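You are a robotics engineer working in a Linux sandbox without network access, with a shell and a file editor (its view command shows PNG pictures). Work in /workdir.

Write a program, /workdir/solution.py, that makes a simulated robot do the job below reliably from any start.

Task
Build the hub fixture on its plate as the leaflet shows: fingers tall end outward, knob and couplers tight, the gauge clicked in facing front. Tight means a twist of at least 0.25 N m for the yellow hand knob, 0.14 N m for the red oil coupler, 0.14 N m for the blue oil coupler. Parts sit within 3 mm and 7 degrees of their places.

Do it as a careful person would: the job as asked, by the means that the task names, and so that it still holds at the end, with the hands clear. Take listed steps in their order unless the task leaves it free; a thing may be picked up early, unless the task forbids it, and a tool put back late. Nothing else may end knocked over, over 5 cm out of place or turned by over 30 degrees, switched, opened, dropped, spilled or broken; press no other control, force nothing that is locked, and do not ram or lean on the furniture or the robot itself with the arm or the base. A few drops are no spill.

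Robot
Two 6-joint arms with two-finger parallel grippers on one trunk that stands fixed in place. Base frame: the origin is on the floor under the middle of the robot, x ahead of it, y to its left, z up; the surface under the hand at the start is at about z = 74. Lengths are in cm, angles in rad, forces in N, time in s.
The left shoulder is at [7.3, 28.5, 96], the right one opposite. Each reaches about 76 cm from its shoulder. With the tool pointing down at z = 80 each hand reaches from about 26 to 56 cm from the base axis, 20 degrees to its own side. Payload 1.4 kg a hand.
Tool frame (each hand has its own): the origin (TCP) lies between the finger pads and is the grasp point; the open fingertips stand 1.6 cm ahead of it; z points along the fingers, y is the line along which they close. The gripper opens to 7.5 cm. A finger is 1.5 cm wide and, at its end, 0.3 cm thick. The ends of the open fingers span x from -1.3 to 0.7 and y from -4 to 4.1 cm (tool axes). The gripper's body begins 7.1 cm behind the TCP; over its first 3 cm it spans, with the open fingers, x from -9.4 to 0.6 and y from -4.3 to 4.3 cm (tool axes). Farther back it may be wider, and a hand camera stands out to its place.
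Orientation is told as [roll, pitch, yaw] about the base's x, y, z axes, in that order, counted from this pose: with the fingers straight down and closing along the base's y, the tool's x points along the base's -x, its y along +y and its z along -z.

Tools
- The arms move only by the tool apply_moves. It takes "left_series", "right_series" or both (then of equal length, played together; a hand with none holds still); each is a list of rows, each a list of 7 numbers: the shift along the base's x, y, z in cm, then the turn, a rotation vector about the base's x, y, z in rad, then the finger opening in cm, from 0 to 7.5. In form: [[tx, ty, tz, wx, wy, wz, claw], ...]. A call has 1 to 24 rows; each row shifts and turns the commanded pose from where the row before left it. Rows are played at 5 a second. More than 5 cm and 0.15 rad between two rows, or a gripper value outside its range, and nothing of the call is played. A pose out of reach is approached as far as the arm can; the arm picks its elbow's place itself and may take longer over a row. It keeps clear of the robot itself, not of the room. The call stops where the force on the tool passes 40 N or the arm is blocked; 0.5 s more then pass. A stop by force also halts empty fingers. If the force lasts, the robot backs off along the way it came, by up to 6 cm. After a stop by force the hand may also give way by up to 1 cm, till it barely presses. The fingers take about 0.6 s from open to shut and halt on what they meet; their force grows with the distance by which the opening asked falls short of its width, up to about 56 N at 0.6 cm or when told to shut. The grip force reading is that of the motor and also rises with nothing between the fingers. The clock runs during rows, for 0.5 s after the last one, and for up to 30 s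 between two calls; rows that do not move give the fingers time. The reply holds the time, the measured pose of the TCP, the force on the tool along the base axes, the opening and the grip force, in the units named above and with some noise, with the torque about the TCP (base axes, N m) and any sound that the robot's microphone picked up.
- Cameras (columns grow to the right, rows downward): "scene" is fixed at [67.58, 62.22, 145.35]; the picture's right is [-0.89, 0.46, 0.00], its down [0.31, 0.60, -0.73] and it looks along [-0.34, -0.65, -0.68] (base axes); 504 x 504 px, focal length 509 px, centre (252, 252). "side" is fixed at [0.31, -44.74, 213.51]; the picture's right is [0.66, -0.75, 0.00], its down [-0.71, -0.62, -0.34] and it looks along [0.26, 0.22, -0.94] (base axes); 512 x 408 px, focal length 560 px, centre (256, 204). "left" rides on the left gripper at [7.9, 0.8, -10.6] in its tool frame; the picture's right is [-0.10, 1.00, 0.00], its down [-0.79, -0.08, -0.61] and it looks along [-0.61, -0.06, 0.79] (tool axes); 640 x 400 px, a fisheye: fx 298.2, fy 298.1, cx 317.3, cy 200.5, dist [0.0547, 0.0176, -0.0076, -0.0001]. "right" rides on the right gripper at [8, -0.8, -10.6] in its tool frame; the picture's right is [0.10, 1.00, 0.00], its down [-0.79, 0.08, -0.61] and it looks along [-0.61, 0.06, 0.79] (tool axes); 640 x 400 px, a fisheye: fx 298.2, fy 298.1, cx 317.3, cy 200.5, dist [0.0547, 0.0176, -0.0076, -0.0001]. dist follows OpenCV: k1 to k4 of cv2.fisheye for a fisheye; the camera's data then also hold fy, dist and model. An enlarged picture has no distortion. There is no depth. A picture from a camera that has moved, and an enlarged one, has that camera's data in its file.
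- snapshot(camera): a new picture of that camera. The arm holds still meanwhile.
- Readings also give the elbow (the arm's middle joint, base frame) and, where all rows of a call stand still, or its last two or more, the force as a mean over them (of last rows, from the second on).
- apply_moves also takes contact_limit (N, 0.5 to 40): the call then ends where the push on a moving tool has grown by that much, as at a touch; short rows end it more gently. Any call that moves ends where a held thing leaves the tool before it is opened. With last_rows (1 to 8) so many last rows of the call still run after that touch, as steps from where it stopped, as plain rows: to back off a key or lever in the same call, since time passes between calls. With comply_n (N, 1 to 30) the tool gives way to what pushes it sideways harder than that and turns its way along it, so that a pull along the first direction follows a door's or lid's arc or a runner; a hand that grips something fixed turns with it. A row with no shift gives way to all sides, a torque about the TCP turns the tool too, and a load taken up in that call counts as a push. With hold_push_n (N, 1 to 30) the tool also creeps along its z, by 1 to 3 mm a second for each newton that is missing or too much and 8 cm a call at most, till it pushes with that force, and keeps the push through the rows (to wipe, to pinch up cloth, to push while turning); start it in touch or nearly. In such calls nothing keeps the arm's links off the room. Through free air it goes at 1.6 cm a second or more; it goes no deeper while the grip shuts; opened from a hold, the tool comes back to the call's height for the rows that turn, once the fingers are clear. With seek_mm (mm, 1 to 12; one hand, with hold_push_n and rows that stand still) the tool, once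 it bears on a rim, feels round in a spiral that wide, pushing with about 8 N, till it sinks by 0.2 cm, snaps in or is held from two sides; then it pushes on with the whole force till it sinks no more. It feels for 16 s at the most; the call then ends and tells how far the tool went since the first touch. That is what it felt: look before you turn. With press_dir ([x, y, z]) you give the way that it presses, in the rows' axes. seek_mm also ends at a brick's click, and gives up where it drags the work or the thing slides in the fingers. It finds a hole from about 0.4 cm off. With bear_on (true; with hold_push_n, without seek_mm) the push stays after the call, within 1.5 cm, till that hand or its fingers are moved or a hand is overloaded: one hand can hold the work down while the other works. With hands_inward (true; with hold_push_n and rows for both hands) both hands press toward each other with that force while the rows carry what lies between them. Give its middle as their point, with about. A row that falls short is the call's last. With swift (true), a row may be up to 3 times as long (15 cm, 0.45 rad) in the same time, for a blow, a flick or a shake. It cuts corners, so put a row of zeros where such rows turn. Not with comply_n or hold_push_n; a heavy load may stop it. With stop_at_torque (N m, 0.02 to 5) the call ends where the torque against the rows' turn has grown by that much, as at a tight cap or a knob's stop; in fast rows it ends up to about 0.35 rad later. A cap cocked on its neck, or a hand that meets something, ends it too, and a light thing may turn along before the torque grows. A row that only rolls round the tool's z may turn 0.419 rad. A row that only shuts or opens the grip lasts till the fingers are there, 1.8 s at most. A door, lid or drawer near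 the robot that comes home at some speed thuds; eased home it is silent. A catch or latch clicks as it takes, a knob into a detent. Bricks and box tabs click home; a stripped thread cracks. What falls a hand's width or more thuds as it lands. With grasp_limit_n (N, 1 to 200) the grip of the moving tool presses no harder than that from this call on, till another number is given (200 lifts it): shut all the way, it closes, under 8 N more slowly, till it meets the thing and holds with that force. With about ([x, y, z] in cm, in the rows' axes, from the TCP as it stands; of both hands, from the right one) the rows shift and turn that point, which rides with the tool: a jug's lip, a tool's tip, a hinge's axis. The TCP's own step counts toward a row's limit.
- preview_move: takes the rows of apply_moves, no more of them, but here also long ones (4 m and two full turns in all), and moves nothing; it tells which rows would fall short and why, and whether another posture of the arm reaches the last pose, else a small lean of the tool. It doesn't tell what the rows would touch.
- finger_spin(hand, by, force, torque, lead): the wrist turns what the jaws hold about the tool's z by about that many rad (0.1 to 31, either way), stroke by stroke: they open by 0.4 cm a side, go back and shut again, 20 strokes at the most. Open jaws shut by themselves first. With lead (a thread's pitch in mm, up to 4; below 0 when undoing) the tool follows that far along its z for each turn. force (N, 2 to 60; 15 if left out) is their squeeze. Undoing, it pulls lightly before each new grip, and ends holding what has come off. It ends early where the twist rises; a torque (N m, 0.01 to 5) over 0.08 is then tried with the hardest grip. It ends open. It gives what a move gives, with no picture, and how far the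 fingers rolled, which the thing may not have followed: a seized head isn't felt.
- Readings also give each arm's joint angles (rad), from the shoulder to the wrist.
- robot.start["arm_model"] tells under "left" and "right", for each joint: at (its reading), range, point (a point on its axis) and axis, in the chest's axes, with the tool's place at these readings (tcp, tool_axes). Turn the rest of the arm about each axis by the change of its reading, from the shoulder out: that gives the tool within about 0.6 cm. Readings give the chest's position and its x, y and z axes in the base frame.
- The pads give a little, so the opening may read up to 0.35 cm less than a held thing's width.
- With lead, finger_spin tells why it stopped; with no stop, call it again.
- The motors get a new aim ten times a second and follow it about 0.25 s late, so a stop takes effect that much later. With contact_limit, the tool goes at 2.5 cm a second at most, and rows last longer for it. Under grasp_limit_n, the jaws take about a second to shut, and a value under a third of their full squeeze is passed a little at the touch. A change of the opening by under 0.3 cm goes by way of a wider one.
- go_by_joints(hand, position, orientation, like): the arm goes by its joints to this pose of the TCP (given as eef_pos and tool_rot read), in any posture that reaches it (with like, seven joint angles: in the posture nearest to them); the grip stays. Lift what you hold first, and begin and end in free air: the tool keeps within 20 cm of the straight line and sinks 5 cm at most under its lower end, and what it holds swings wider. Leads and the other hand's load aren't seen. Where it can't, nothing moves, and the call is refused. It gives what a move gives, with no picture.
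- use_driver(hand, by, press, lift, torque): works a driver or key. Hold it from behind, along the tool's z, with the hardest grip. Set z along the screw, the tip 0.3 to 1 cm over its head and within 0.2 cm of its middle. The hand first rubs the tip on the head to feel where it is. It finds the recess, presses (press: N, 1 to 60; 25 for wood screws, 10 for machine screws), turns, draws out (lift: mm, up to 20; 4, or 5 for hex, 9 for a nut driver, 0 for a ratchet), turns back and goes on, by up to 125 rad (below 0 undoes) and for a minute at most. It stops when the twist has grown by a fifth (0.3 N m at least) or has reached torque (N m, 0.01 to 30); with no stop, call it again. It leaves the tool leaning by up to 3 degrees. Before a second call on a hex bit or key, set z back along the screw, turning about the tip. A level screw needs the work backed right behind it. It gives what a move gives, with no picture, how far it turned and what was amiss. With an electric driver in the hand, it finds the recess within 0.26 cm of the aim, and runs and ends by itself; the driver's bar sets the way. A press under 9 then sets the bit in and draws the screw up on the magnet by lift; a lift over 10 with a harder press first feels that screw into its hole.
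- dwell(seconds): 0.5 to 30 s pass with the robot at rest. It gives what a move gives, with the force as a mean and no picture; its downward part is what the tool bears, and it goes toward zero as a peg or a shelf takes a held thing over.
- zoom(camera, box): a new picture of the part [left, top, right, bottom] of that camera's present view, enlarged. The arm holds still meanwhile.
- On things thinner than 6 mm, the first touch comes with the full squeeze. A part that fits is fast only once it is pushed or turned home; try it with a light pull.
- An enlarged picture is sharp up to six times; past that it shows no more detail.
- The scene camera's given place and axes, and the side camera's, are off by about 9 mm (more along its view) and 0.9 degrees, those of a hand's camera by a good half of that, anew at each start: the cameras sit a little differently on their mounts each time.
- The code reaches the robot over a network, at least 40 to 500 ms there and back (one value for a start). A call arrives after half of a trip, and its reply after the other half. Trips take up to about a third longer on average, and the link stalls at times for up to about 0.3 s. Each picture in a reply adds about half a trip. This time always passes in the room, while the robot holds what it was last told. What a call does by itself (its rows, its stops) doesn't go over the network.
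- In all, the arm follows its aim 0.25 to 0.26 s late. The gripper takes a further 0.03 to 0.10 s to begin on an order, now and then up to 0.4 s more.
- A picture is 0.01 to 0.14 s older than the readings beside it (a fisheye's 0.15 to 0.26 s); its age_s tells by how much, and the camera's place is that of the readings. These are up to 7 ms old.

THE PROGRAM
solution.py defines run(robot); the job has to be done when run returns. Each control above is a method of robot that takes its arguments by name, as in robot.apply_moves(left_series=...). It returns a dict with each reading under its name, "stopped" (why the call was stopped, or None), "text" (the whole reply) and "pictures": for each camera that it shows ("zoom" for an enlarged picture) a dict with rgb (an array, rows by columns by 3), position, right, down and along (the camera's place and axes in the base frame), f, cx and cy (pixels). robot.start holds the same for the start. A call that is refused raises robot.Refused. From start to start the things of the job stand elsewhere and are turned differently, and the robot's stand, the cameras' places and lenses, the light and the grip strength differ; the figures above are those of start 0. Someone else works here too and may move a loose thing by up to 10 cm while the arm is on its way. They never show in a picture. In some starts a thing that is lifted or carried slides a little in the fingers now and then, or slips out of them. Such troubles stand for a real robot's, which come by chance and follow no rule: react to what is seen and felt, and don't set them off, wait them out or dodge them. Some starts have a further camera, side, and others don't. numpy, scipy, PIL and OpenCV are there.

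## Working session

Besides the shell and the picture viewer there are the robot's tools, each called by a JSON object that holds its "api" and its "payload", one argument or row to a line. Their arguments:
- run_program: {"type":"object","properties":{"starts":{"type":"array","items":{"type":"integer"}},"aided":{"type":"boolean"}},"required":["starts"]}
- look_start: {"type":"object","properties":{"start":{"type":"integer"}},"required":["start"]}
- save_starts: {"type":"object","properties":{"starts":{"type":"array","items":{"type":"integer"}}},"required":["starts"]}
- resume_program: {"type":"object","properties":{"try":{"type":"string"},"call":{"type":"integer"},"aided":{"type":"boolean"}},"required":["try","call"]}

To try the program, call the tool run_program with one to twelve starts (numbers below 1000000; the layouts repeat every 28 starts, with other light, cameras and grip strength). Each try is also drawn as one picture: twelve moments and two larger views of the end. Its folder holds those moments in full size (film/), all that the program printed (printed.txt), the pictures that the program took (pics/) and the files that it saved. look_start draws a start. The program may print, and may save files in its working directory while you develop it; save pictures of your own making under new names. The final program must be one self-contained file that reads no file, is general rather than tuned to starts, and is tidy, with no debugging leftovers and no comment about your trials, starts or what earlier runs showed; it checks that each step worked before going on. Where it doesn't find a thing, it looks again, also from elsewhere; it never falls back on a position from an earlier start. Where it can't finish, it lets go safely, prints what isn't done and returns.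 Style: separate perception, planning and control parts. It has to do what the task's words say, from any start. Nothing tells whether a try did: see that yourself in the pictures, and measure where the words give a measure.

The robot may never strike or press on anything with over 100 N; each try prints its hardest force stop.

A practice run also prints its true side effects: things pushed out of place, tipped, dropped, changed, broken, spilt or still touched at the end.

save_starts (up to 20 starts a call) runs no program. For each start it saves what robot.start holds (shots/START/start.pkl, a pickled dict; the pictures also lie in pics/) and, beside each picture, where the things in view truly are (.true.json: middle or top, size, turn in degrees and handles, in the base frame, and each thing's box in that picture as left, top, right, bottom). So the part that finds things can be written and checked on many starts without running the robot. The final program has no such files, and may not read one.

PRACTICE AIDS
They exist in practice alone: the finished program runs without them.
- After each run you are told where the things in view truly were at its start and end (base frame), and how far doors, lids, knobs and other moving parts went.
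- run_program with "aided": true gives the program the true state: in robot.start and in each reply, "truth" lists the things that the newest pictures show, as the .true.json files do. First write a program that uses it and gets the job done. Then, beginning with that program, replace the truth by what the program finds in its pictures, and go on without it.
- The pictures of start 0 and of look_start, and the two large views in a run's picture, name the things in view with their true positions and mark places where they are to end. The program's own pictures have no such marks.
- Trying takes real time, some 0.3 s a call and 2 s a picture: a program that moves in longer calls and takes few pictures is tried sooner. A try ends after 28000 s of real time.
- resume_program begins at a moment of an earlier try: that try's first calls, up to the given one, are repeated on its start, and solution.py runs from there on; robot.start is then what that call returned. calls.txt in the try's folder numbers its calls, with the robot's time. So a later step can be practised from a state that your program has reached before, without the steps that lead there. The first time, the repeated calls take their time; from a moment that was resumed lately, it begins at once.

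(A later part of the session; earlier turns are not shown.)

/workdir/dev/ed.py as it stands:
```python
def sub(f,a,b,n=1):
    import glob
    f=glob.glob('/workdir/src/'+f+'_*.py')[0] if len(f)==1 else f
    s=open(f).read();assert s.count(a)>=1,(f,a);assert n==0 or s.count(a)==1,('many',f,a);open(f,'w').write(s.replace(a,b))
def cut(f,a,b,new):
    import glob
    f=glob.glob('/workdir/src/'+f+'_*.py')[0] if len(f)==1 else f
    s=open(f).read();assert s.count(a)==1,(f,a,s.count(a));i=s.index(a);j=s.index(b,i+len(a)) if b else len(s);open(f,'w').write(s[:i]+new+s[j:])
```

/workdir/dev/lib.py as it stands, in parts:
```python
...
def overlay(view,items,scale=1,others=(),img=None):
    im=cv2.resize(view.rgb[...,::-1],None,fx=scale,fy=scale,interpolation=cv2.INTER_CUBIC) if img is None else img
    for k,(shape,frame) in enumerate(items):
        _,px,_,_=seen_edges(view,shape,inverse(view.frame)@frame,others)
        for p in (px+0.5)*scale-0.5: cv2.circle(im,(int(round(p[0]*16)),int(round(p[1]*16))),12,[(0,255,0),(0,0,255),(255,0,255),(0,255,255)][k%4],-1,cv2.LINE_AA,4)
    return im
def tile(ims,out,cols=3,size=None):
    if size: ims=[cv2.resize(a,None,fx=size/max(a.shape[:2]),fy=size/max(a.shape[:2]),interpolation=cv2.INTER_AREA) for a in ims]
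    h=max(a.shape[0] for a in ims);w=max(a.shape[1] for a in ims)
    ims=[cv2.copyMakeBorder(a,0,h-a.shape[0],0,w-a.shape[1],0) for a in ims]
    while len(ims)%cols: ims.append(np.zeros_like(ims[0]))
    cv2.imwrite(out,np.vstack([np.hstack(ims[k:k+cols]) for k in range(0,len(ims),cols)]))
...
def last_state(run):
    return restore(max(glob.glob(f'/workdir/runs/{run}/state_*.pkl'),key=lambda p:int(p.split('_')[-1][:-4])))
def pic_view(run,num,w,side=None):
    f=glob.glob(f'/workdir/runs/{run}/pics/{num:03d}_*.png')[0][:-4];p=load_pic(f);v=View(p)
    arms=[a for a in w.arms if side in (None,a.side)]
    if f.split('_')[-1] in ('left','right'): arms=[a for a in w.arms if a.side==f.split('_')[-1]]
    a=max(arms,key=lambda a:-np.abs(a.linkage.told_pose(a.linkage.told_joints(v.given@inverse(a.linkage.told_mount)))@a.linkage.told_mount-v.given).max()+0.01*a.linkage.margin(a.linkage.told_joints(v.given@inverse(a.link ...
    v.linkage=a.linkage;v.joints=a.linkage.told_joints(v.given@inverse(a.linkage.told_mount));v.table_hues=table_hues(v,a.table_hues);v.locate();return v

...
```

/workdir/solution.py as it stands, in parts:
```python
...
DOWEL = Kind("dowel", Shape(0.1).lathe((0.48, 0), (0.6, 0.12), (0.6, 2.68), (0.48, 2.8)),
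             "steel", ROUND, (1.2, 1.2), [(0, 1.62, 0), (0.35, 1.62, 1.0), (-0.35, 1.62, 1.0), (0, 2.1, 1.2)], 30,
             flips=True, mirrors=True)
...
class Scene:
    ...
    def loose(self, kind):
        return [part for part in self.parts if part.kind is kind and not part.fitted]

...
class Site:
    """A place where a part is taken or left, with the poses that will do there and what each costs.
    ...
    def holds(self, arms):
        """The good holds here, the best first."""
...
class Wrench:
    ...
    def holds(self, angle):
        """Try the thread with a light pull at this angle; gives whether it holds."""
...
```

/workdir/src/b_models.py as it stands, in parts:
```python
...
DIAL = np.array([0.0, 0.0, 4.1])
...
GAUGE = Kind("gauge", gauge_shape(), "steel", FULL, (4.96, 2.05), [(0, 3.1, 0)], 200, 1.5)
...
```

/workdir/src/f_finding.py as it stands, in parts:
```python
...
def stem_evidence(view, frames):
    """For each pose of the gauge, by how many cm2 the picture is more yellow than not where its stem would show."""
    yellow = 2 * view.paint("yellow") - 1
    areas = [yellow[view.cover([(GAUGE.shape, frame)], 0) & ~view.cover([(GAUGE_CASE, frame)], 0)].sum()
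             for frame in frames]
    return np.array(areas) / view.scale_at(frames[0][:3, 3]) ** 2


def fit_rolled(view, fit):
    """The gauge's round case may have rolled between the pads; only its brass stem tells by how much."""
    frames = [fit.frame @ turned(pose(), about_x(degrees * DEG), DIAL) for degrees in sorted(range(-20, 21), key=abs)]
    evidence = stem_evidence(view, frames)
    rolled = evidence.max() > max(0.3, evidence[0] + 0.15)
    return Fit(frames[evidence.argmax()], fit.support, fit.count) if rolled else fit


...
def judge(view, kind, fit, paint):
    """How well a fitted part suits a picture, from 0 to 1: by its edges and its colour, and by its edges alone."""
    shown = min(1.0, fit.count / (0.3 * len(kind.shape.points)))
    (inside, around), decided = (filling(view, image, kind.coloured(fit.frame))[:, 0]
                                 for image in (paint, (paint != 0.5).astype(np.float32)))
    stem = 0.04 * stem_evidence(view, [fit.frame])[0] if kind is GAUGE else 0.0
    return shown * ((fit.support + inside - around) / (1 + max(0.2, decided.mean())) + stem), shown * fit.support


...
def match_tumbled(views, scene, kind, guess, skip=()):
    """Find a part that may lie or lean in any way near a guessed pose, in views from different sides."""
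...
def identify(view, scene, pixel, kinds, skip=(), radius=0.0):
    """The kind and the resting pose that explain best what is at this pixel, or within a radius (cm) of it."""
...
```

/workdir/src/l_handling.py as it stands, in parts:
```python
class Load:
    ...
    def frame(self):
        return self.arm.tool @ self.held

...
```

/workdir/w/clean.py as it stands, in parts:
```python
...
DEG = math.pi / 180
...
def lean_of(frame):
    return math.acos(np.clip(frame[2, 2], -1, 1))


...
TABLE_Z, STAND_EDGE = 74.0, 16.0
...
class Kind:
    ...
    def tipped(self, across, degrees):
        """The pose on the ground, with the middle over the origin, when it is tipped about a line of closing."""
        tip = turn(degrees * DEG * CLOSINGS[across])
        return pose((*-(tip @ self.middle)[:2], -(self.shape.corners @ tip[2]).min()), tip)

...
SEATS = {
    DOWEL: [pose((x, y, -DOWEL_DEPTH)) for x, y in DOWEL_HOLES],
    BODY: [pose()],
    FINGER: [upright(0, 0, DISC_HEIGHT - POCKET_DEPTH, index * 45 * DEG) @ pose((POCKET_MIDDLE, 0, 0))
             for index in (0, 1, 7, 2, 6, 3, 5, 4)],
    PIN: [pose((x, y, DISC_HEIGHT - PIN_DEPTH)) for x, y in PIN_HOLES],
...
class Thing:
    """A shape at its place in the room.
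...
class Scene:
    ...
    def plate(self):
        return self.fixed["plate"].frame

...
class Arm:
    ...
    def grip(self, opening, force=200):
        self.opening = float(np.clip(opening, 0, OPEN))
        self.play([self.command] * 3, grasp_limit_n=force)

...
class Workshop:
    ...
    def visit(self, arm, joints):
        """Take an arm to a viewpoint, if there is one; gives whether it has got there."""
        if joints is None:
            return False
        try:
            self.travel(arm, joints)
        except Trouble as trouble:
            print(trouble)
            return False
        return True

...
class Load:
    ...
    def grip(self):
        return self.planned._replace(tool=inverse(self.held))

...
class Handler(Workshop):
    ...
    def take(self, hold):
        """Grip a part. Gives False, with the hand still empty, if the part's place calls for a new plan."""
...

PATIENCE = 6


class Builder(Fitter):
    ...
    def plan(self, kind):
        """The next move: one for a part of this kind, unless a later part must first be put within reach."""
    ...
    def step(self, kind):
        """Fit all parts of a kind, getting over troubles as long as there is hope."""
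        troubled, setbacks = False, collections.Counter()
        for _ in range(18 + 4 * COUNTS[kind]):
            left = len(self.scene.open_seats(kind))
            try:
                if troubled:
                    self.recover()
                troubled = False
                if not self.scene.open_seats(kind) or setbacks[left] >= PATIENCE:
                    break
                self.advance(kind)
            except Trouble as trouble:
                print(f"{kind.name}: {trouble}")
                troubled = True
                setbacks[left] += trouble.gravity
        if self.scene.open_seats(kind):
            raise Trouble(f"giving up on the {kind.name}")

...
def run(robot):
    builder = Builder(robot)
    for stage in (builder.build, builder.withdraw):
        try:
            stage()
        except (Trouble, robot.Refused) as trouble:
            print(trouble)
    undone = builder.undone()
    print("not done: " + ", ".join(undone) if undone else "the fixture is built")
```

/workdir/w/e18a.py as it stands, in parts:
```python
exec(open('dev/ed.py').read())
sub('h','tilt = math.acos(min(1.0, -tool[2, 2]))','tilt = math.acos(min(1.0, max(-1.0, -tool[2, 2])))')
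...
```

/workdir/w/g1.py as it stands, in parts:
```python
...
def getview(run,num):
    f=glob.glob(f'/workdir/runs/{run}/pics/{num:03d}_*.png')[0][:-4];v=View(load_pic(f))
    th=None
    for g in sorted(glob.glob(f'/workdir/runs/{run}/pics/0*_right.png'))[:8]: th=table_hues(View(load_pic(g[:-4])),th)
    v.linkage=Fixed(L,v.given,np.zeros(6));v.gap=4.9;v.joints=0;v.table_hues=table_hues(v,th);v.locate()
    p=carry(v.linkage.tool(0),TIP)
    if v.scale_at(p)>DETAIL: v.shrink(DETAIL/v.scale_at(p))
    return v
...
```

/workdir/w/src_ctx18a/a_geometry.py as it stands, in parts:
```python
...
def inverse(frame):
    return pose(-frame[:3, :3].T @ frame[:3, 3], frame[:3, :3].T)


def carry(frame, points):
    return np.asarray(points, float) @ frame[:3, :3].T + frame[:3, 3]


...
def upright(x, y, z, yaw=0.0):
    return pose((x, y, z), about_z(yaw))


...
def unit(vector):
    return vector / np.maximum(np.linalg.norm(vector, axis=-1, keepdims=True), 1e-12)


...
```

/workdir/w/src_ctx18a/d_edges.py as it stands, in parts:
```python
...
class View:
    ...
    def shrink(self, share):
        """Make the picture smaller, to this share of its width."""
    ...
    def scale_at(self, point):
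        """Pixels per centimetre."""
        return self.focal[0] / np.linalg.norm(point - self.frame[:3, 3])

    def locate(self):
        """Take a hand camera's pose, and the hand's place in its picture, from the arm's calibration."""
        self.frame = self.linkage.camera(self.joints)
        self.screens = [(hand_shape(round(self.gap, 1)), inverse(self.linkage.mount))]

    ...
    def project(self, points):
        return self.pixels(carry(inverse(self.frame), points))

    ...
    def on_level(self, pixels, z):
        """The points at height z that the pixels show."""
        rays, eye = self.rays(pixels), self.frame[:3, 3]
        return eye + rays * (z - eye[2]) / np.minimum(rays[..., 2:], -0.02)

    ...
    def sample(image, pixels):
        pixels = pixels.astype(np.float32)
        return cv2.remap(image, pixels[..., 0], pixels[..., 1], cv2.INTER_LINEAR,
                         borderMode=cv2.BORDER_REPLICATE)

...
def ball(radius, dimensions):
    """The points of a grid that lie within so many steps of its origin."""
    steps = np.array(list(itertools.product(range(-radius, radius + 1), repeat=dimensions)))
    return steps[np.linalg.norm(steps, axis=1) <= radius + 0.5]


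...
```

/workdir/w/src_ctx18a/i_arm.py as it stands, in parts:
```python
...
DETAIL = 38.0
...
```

View /workdir/w/a.png

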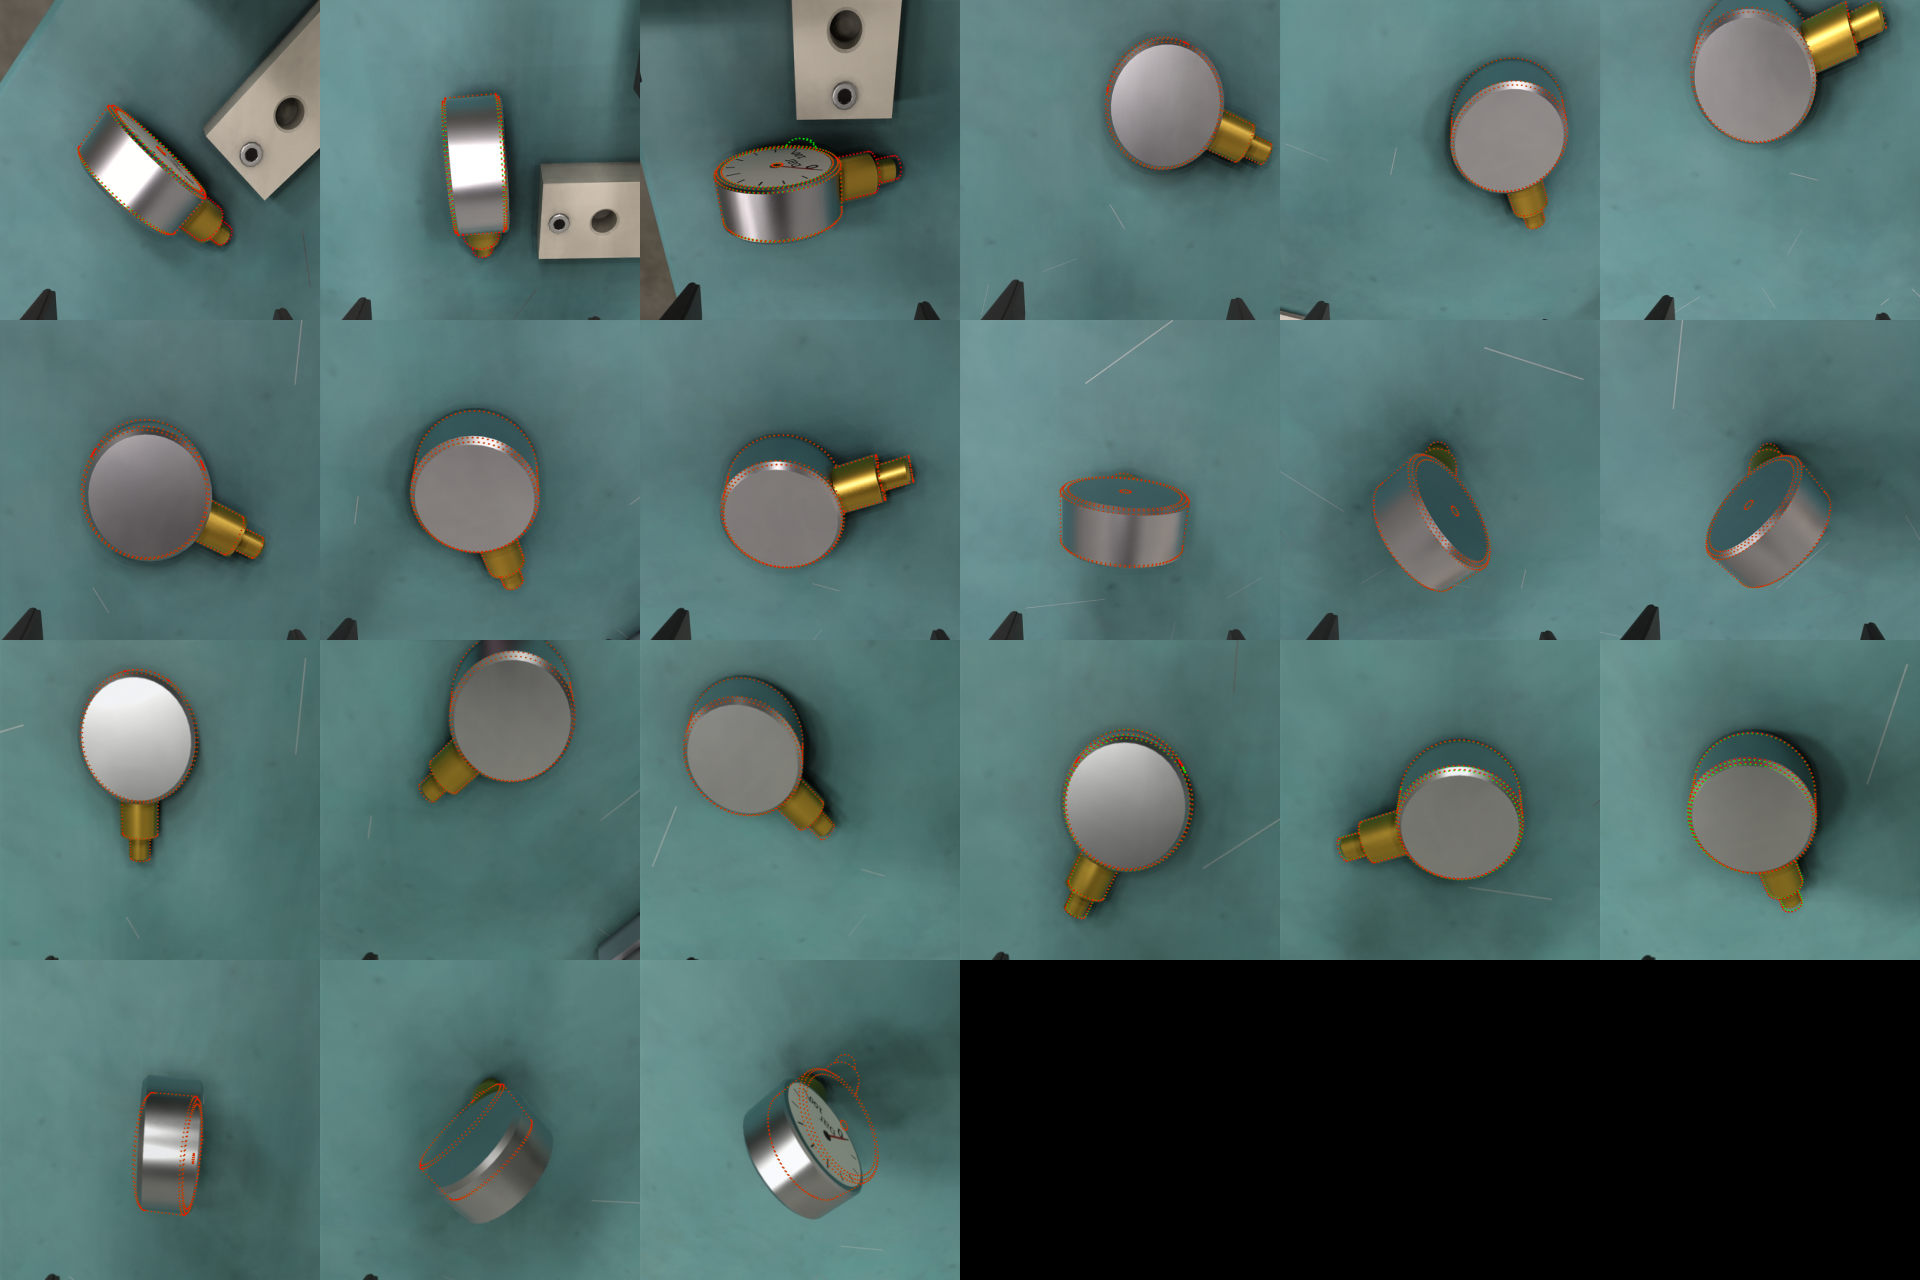

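```bash
cd /workdir && cat > w/e18b.py <<'E'
exec(open('dev/ed.py').read())
sub('f','''def fit_rolled(view, fit):''','''def dial_evidence(view, frame):
    """Whether the face that shows speaks for (1) or against (-1) this pose of the gauge: its dial has a dark hub."""
    facing, spots = unit(carry(inverse(frame), view.frame[:3, 3]) - DIAL)[0], 0.12 * ball(6, 2)
    points = carry(frame, DIAL + np.c_[np.full(len(spots), np.sign(facing)), spots])
    greens = view.sample(view.tone, view.project(points)[None])[..., 1]
    hub = np.median(greens) - np.percentile(greens, 3) > 0.5
    return 0 if abs(facing) < 0.25 else 1 if hub == (facing < 0) else -1


def fit_rolled(view, fit):''')
sub('f','''    stem = 0.04 * stem_evidence(view, [fit.frame])[0] if kind is GAUGE else 0.0
    return shown * ((fit.support + inside - around) / (1 + max(0.2, decided.mean())) + stem), shown * fit.support
''','''    score = (fit.support + inside - around) / (1 + max(0.2, decided.mean()))
    if kind is GAUGE:
        score += 0.04 * stem_evidence(view, [fit.frame])[0] + 0.06 * dial_evidence(view, fit.frame)
    return shown * score, shown * fit.support
''')
E
python w/e18b.py; cd w; cat > g5.py <<'E'
exec(open('../dev/lib.py').read())
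ims=[]
for start,cases in ((202,[(760,(763,765,767)),(None,(864,866,868))]),(196,[(914,(916,918,920)),(None,(939,941,943))])):
    b=last_state(f'r061_start{start}');sc=b.scene;sc.parts=[];run=f'061_start{start}'
    def V(n):
        v=pic_view(run,n,b,'right');v.gap=6;v.locate();p=v.on_level((v.width/2,v.height/2),76)
        if v.scale_at(p)>DETAIL: v.shrink(DETAIL/v.scale_at(p))
        return v
    for first,three in cases:
        vs=[V(n) for n in three];v=V(first) if first else vs[0];c=np.array([v.width/2,v.height/2])
        m=identify(v,sc,c,[GAUGE]);g=m.frame
        if not first: g=upright(*v.on_level(c,78.5)[:2],75.2,0.3)
        k=match_tumbled(vs,sc,GAUGE,g)
        print(start,three,f'{m.score:.2f}',m.frame[2,:3].round(2),f'-> {k.score:.2f} {k.support:.2f}',k.frame[2].round(2),k.frame[:3,0].round(2),[dial_evidence(x,k.seen) for x in vs],flush=True)
        ims+=[overlay(x,[(GAUGE.shape,k.seen)]) for x in vs]
tile(ims,'a.png',6,320)
__name__='x';exec(open('g1.py').read())
print([(dial_evidence(v,fr),dial_evidence(v,fr@upright(0,0,0,math.pi))) for run,n,fr in pickle.load(open('g1.pkl','rb')) for v in [getview(run,n)]])
E
timeout 550 python g5.py; python -c "
import cv2
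a=cv2.imread('/workdir/runs/061_start202/film.png');cv2.imwrite('/workdir/w/b.png',cv2.resize(a[600:,640:],None,fx=1.6,fy=1.6))"
```

```text
202 (763, 765, 767) 0.66 [-0.    0.93  0.37] -> 0.90 0.74 [ 0.    0.93  0.37 74.93] [ 0.04 -1.    0.  ] [0, 0, 1]
202 (864, 866, 868) 0.31 [-0.   -0.93  0.37] -> 0.65 0.61 [ 0.    0.02  1.   75.7 ] [-0.85  0.53  0.  ] [1, 1, 1]
196 (916, 918, 920) 0.82 [ 1.  0. -0.] -> 0.95 0.62 [ 1.    0.    0.   75.05] [ 0. -0.  1.] [1, 1, 1]
196 (939, 941, 943) 0.21 [-1. -0. -0.] -> 0.70 0.64 [ 0.02  0.01  1.   75.81] [-0.69 -0.72  0.02] [0, 1, 1]
[(1, -1), (1, -1), (1, -1), (1, -1), (1, -1), (1, -1), (1, -1), (1, -1), (1, -1), (1, -1), (1, -1), (1, -1), (1, -1), (1, -1), (1, -1), (1, -1), (1, -1), (1, -1), (1, -1), (1, -1), (1, -1), (1, -1), (1, -1), (1, -1), (1, -1), (1, -1), (1, -1), (1, -1), (1, -1), (1, -1), (1, -1), (1, -1), (1, -1), (1, -1), (1, -1), (1, -1), (1, -1), (1, -1), (1, -1), (1, -1), (1, -1), (1, -1), (1, -1), (1, -1)]
```

View /workdir/w/a.png

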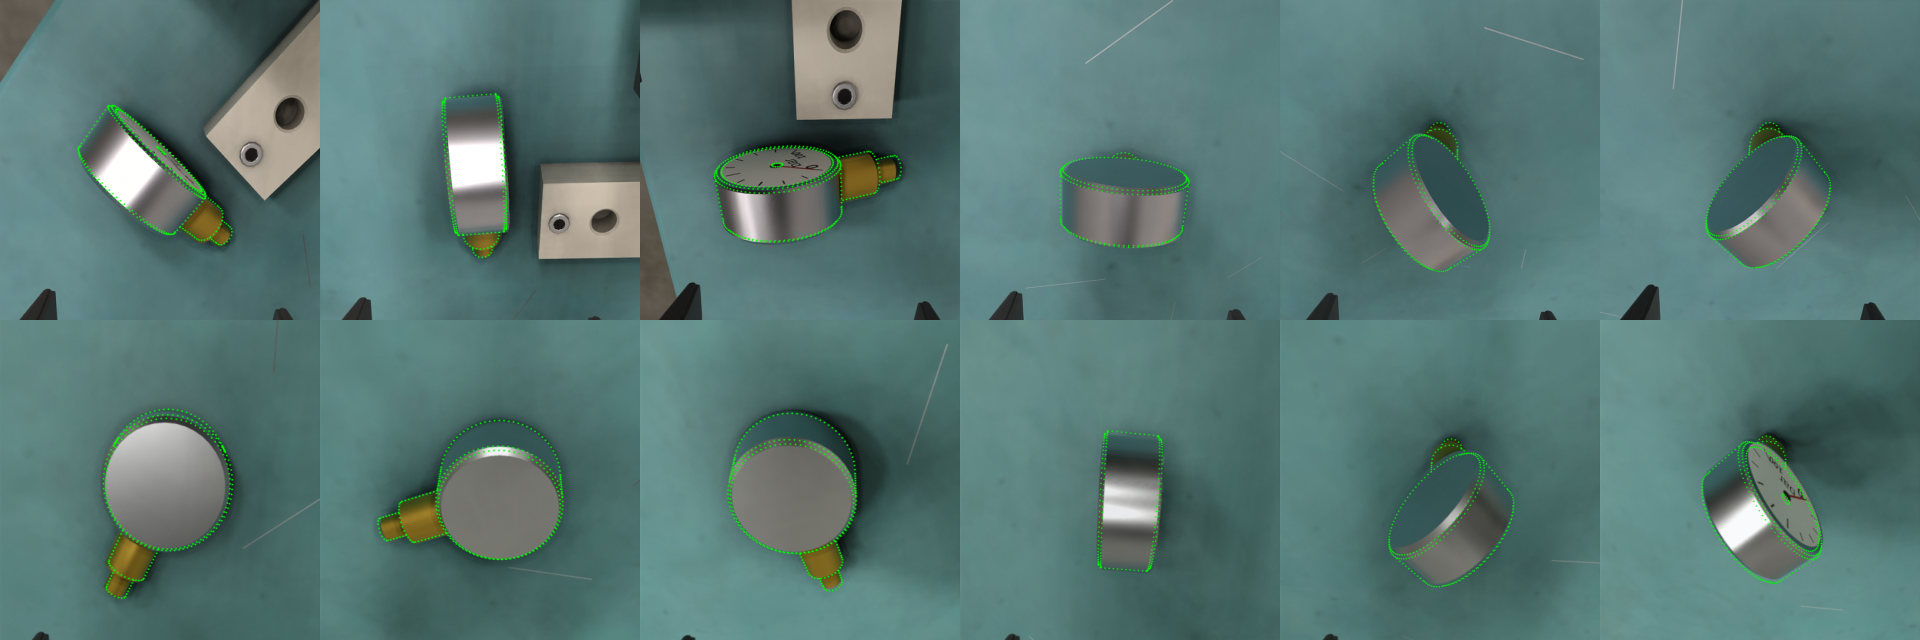

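View /workdir/w/b.png

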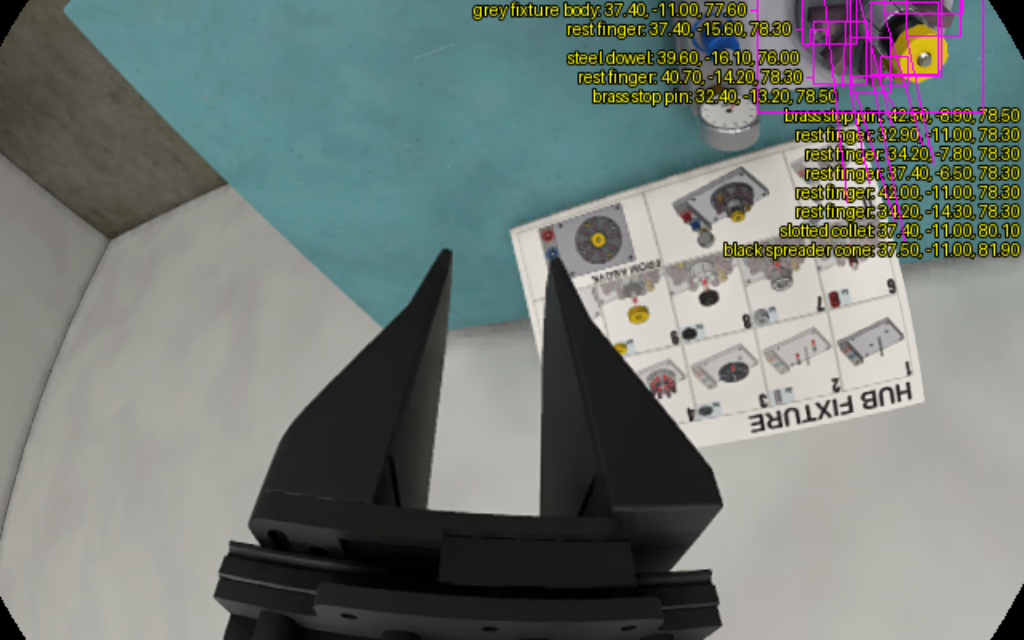

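```bash
cd /workdir && cat > w/e18c.py <<'E'
exec(open('dev/ed.py').read())
sub('n','''PATIENCE = 6
''','''PATIENCE = 6
FAULTS = (Trouble, ArithmeticError, LookupError, ValueError)
''')
sub('n','''        """Fit all parts of a kind, getting over troubles as long as there is hope."""''','''        """Fit all parts of a kind, getting over troubles and failed computations as long as there is hope."""''')
sub('n','''            except Trouble as trouble:
                print(f"{kind.name}: {trouble}")''','''            except FAULTS as trouble:
                print(f"{kind.name}: {trouble}")''')
sub('n','''setbacks[left] += trouble.gravity''','''setbacks[left] += getattr(trouble, "gravity", 1)''')
sub('n','''        except (Trouble, robot.Refused) as trouble:''','''        except (*FAULTS, robot.Refused) as trouble:''')
E
python w/e18c.py; cd w; cat > g6.py <<'E'
exec(open('../dev/lib.py').read())
def log(*a): pass
b=last_state('r061_start202');sc=b.scene
sc.parts=[]
for kind in SEATS:
    if kind is not GAUGE:
        for seat in sc.plate@SEATS[kind]:
            t=Thing(kind.shape,seat,kind);t.fitted=True;sc.parts.append(t)
print(GAUGE.basins)
rng=np.random.default_rng(1)
for i,(xy,yaw) in enumerate([((22.5,-50.5),-88),((22.5,-50.5),92),((30,-40),0),((30,-40),130),((35,-45),200),((28,-36),270)]):
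    fr=upright(*xy,TABLE_Z,yaw*DEG)@GAUGE.tipped(1,68)
    g=Thing(GAUGE.shape,fr,GAUGE);sc.parts.append(g);t=time.time()
    m=b.plan(GAUGE);print(xy,yaw,m.cost,m.take and (m.take.arm.side,m.take.grip.across,m.leave.site.seat,round(lean_of(m.leave.frame)/DEG)),round(time.time()-t),flush=True);sc.parts.remove(g)
E
timeout 500 python g6.py; cd ..; python dev/clean.py
```

```text
[(0, -90, -72, 85), (0, 0, -5, 6), (0, 90, -84, 72), (1, -68, -73, 62), (1, 0, -6, 6), (1, 68, -62, 73)]
(22.5, -50.5) -88 0.843712196239039 ('right', 1, False, 0) 1
(22.5, -50.5) 92 0.5377798304595724 ('right', 1, False, 0) 1
(30, -40) 0 0.5825475015595162 ('right', 1, False, 0) 1
(30, -40) 130 0.5833360994783623 ('right', 1, False, 0) 1
(35, -45) 200 1.0478646304712713 ('right', 1, False, 0) 1
(28, -36) 270 2.232635196929948 ('right', 1, False, 2) 1
2932 lines; longest [(120, 1434), (120, 1770), (120, 1819), (120, 2076), (120, 2651)] over 120: 0
unused local box 192 z0
unused local box 192 z1
unused local lathe 196 angles
unused local hand_shape 281 gap
unused local hand_shape 281 sign
unused local genexpr 299 y
unused local genexpr 335 y
unused local genexpr 367 y
unused local face 469 half
unused local face 469 sign
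unused local limbs 596 upper
unused local limbs 596 fore
unused local limbs 596 link
unused local give 604 here
unused local calibrate 648 moved
unused local cover 743 to_camera
unused local screened 801 to_camera
unused local edge_slopes 851 normals
unused local edge_slopes 851 placed
unused local agreed 892 apart
unused local filling 900 paint
unused local filling 900 shifts
unused local filling 900 lengths
unused local things 993 skip
unused local open_seats 1011 taken
unused local loose 1039 kind
unused local screens 1061 width
unused local screens 1061 line
unused local reaches_for 1140 view
unused local reaches_for 1140 point
unused local reaches_for 1140 distance
unused local stem_evidence 1174 yellow
unused local fit_resting 1199 others
unused local lookalikes 1221 vivid
unused local match_tumbled 1292 skip
unused local nudged 1310 middle
unused local nudged 1310 axis
unused local fitted 1316 swing
unused local fitted 1316 off
unused local rests_at 1363 level
unused local strange_patches 1406 area
unused local pad_on 1543 x
unused local pad_on 1543 level
unused local __init__ 1604 pivot
unused local genexpr 1741 arm
unused local plan_move 1787 bold
unused local descend 1972 above
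unused local swing 2526 push
unused local stir 2637 aim
unused local stir 2637 radius
unused local stir 2637 spin
unused local review 2801 kind
unused globals ['POCKET_MIDDLE']
attrs only stored []
suspicious ['self._tone = cv2.GaussianBlur(np.log(self.rgb.astype(np.float32) + 24), (0, 0), ', 'red, green, blue = cv2.split(cv2.GaussianBlur(np.log(self.rgb.astype(np.float32)']
```

```bash
cd /workdir/w && cat > g7.py <<'E'
exec(open('../dev/lib.py').read())
def log(*a): pass
b=last_state('r061_start205');sc=b.scene
p=sc.loose(DOWEL)[-1]
s=Site(sc,DOWEL,p.frame,part=p)
print(max((f@g.tool)[2,2] for f,_ in s.variants for g in s.grips) if hasattr(s,'grips') and not callable(s.grips) else [k for k in dir(s) if not k.startswith('_')])
print(len(s.holds(b.arms)))
E
timeout 200 python g7.py; cd ..; rm -rf runs/r061_*; cp solution.py w/final_v3.py; cp -r src w/src_ctx18b; grep -c '#D\|log(\"\|note(' solution.py; df -h . | tail -1
```

```text
['care', 'frame', 'hold', 'holds', 'kind', 'leeway', 'part', 'rise', 'room', 'scene', 'screwed', 'seat', 'skip', 'turning_cost', 'variants', 'way']
0
0
/dev/vda        252G   11G   71G  13% /grep: warning: stray \ before "
```

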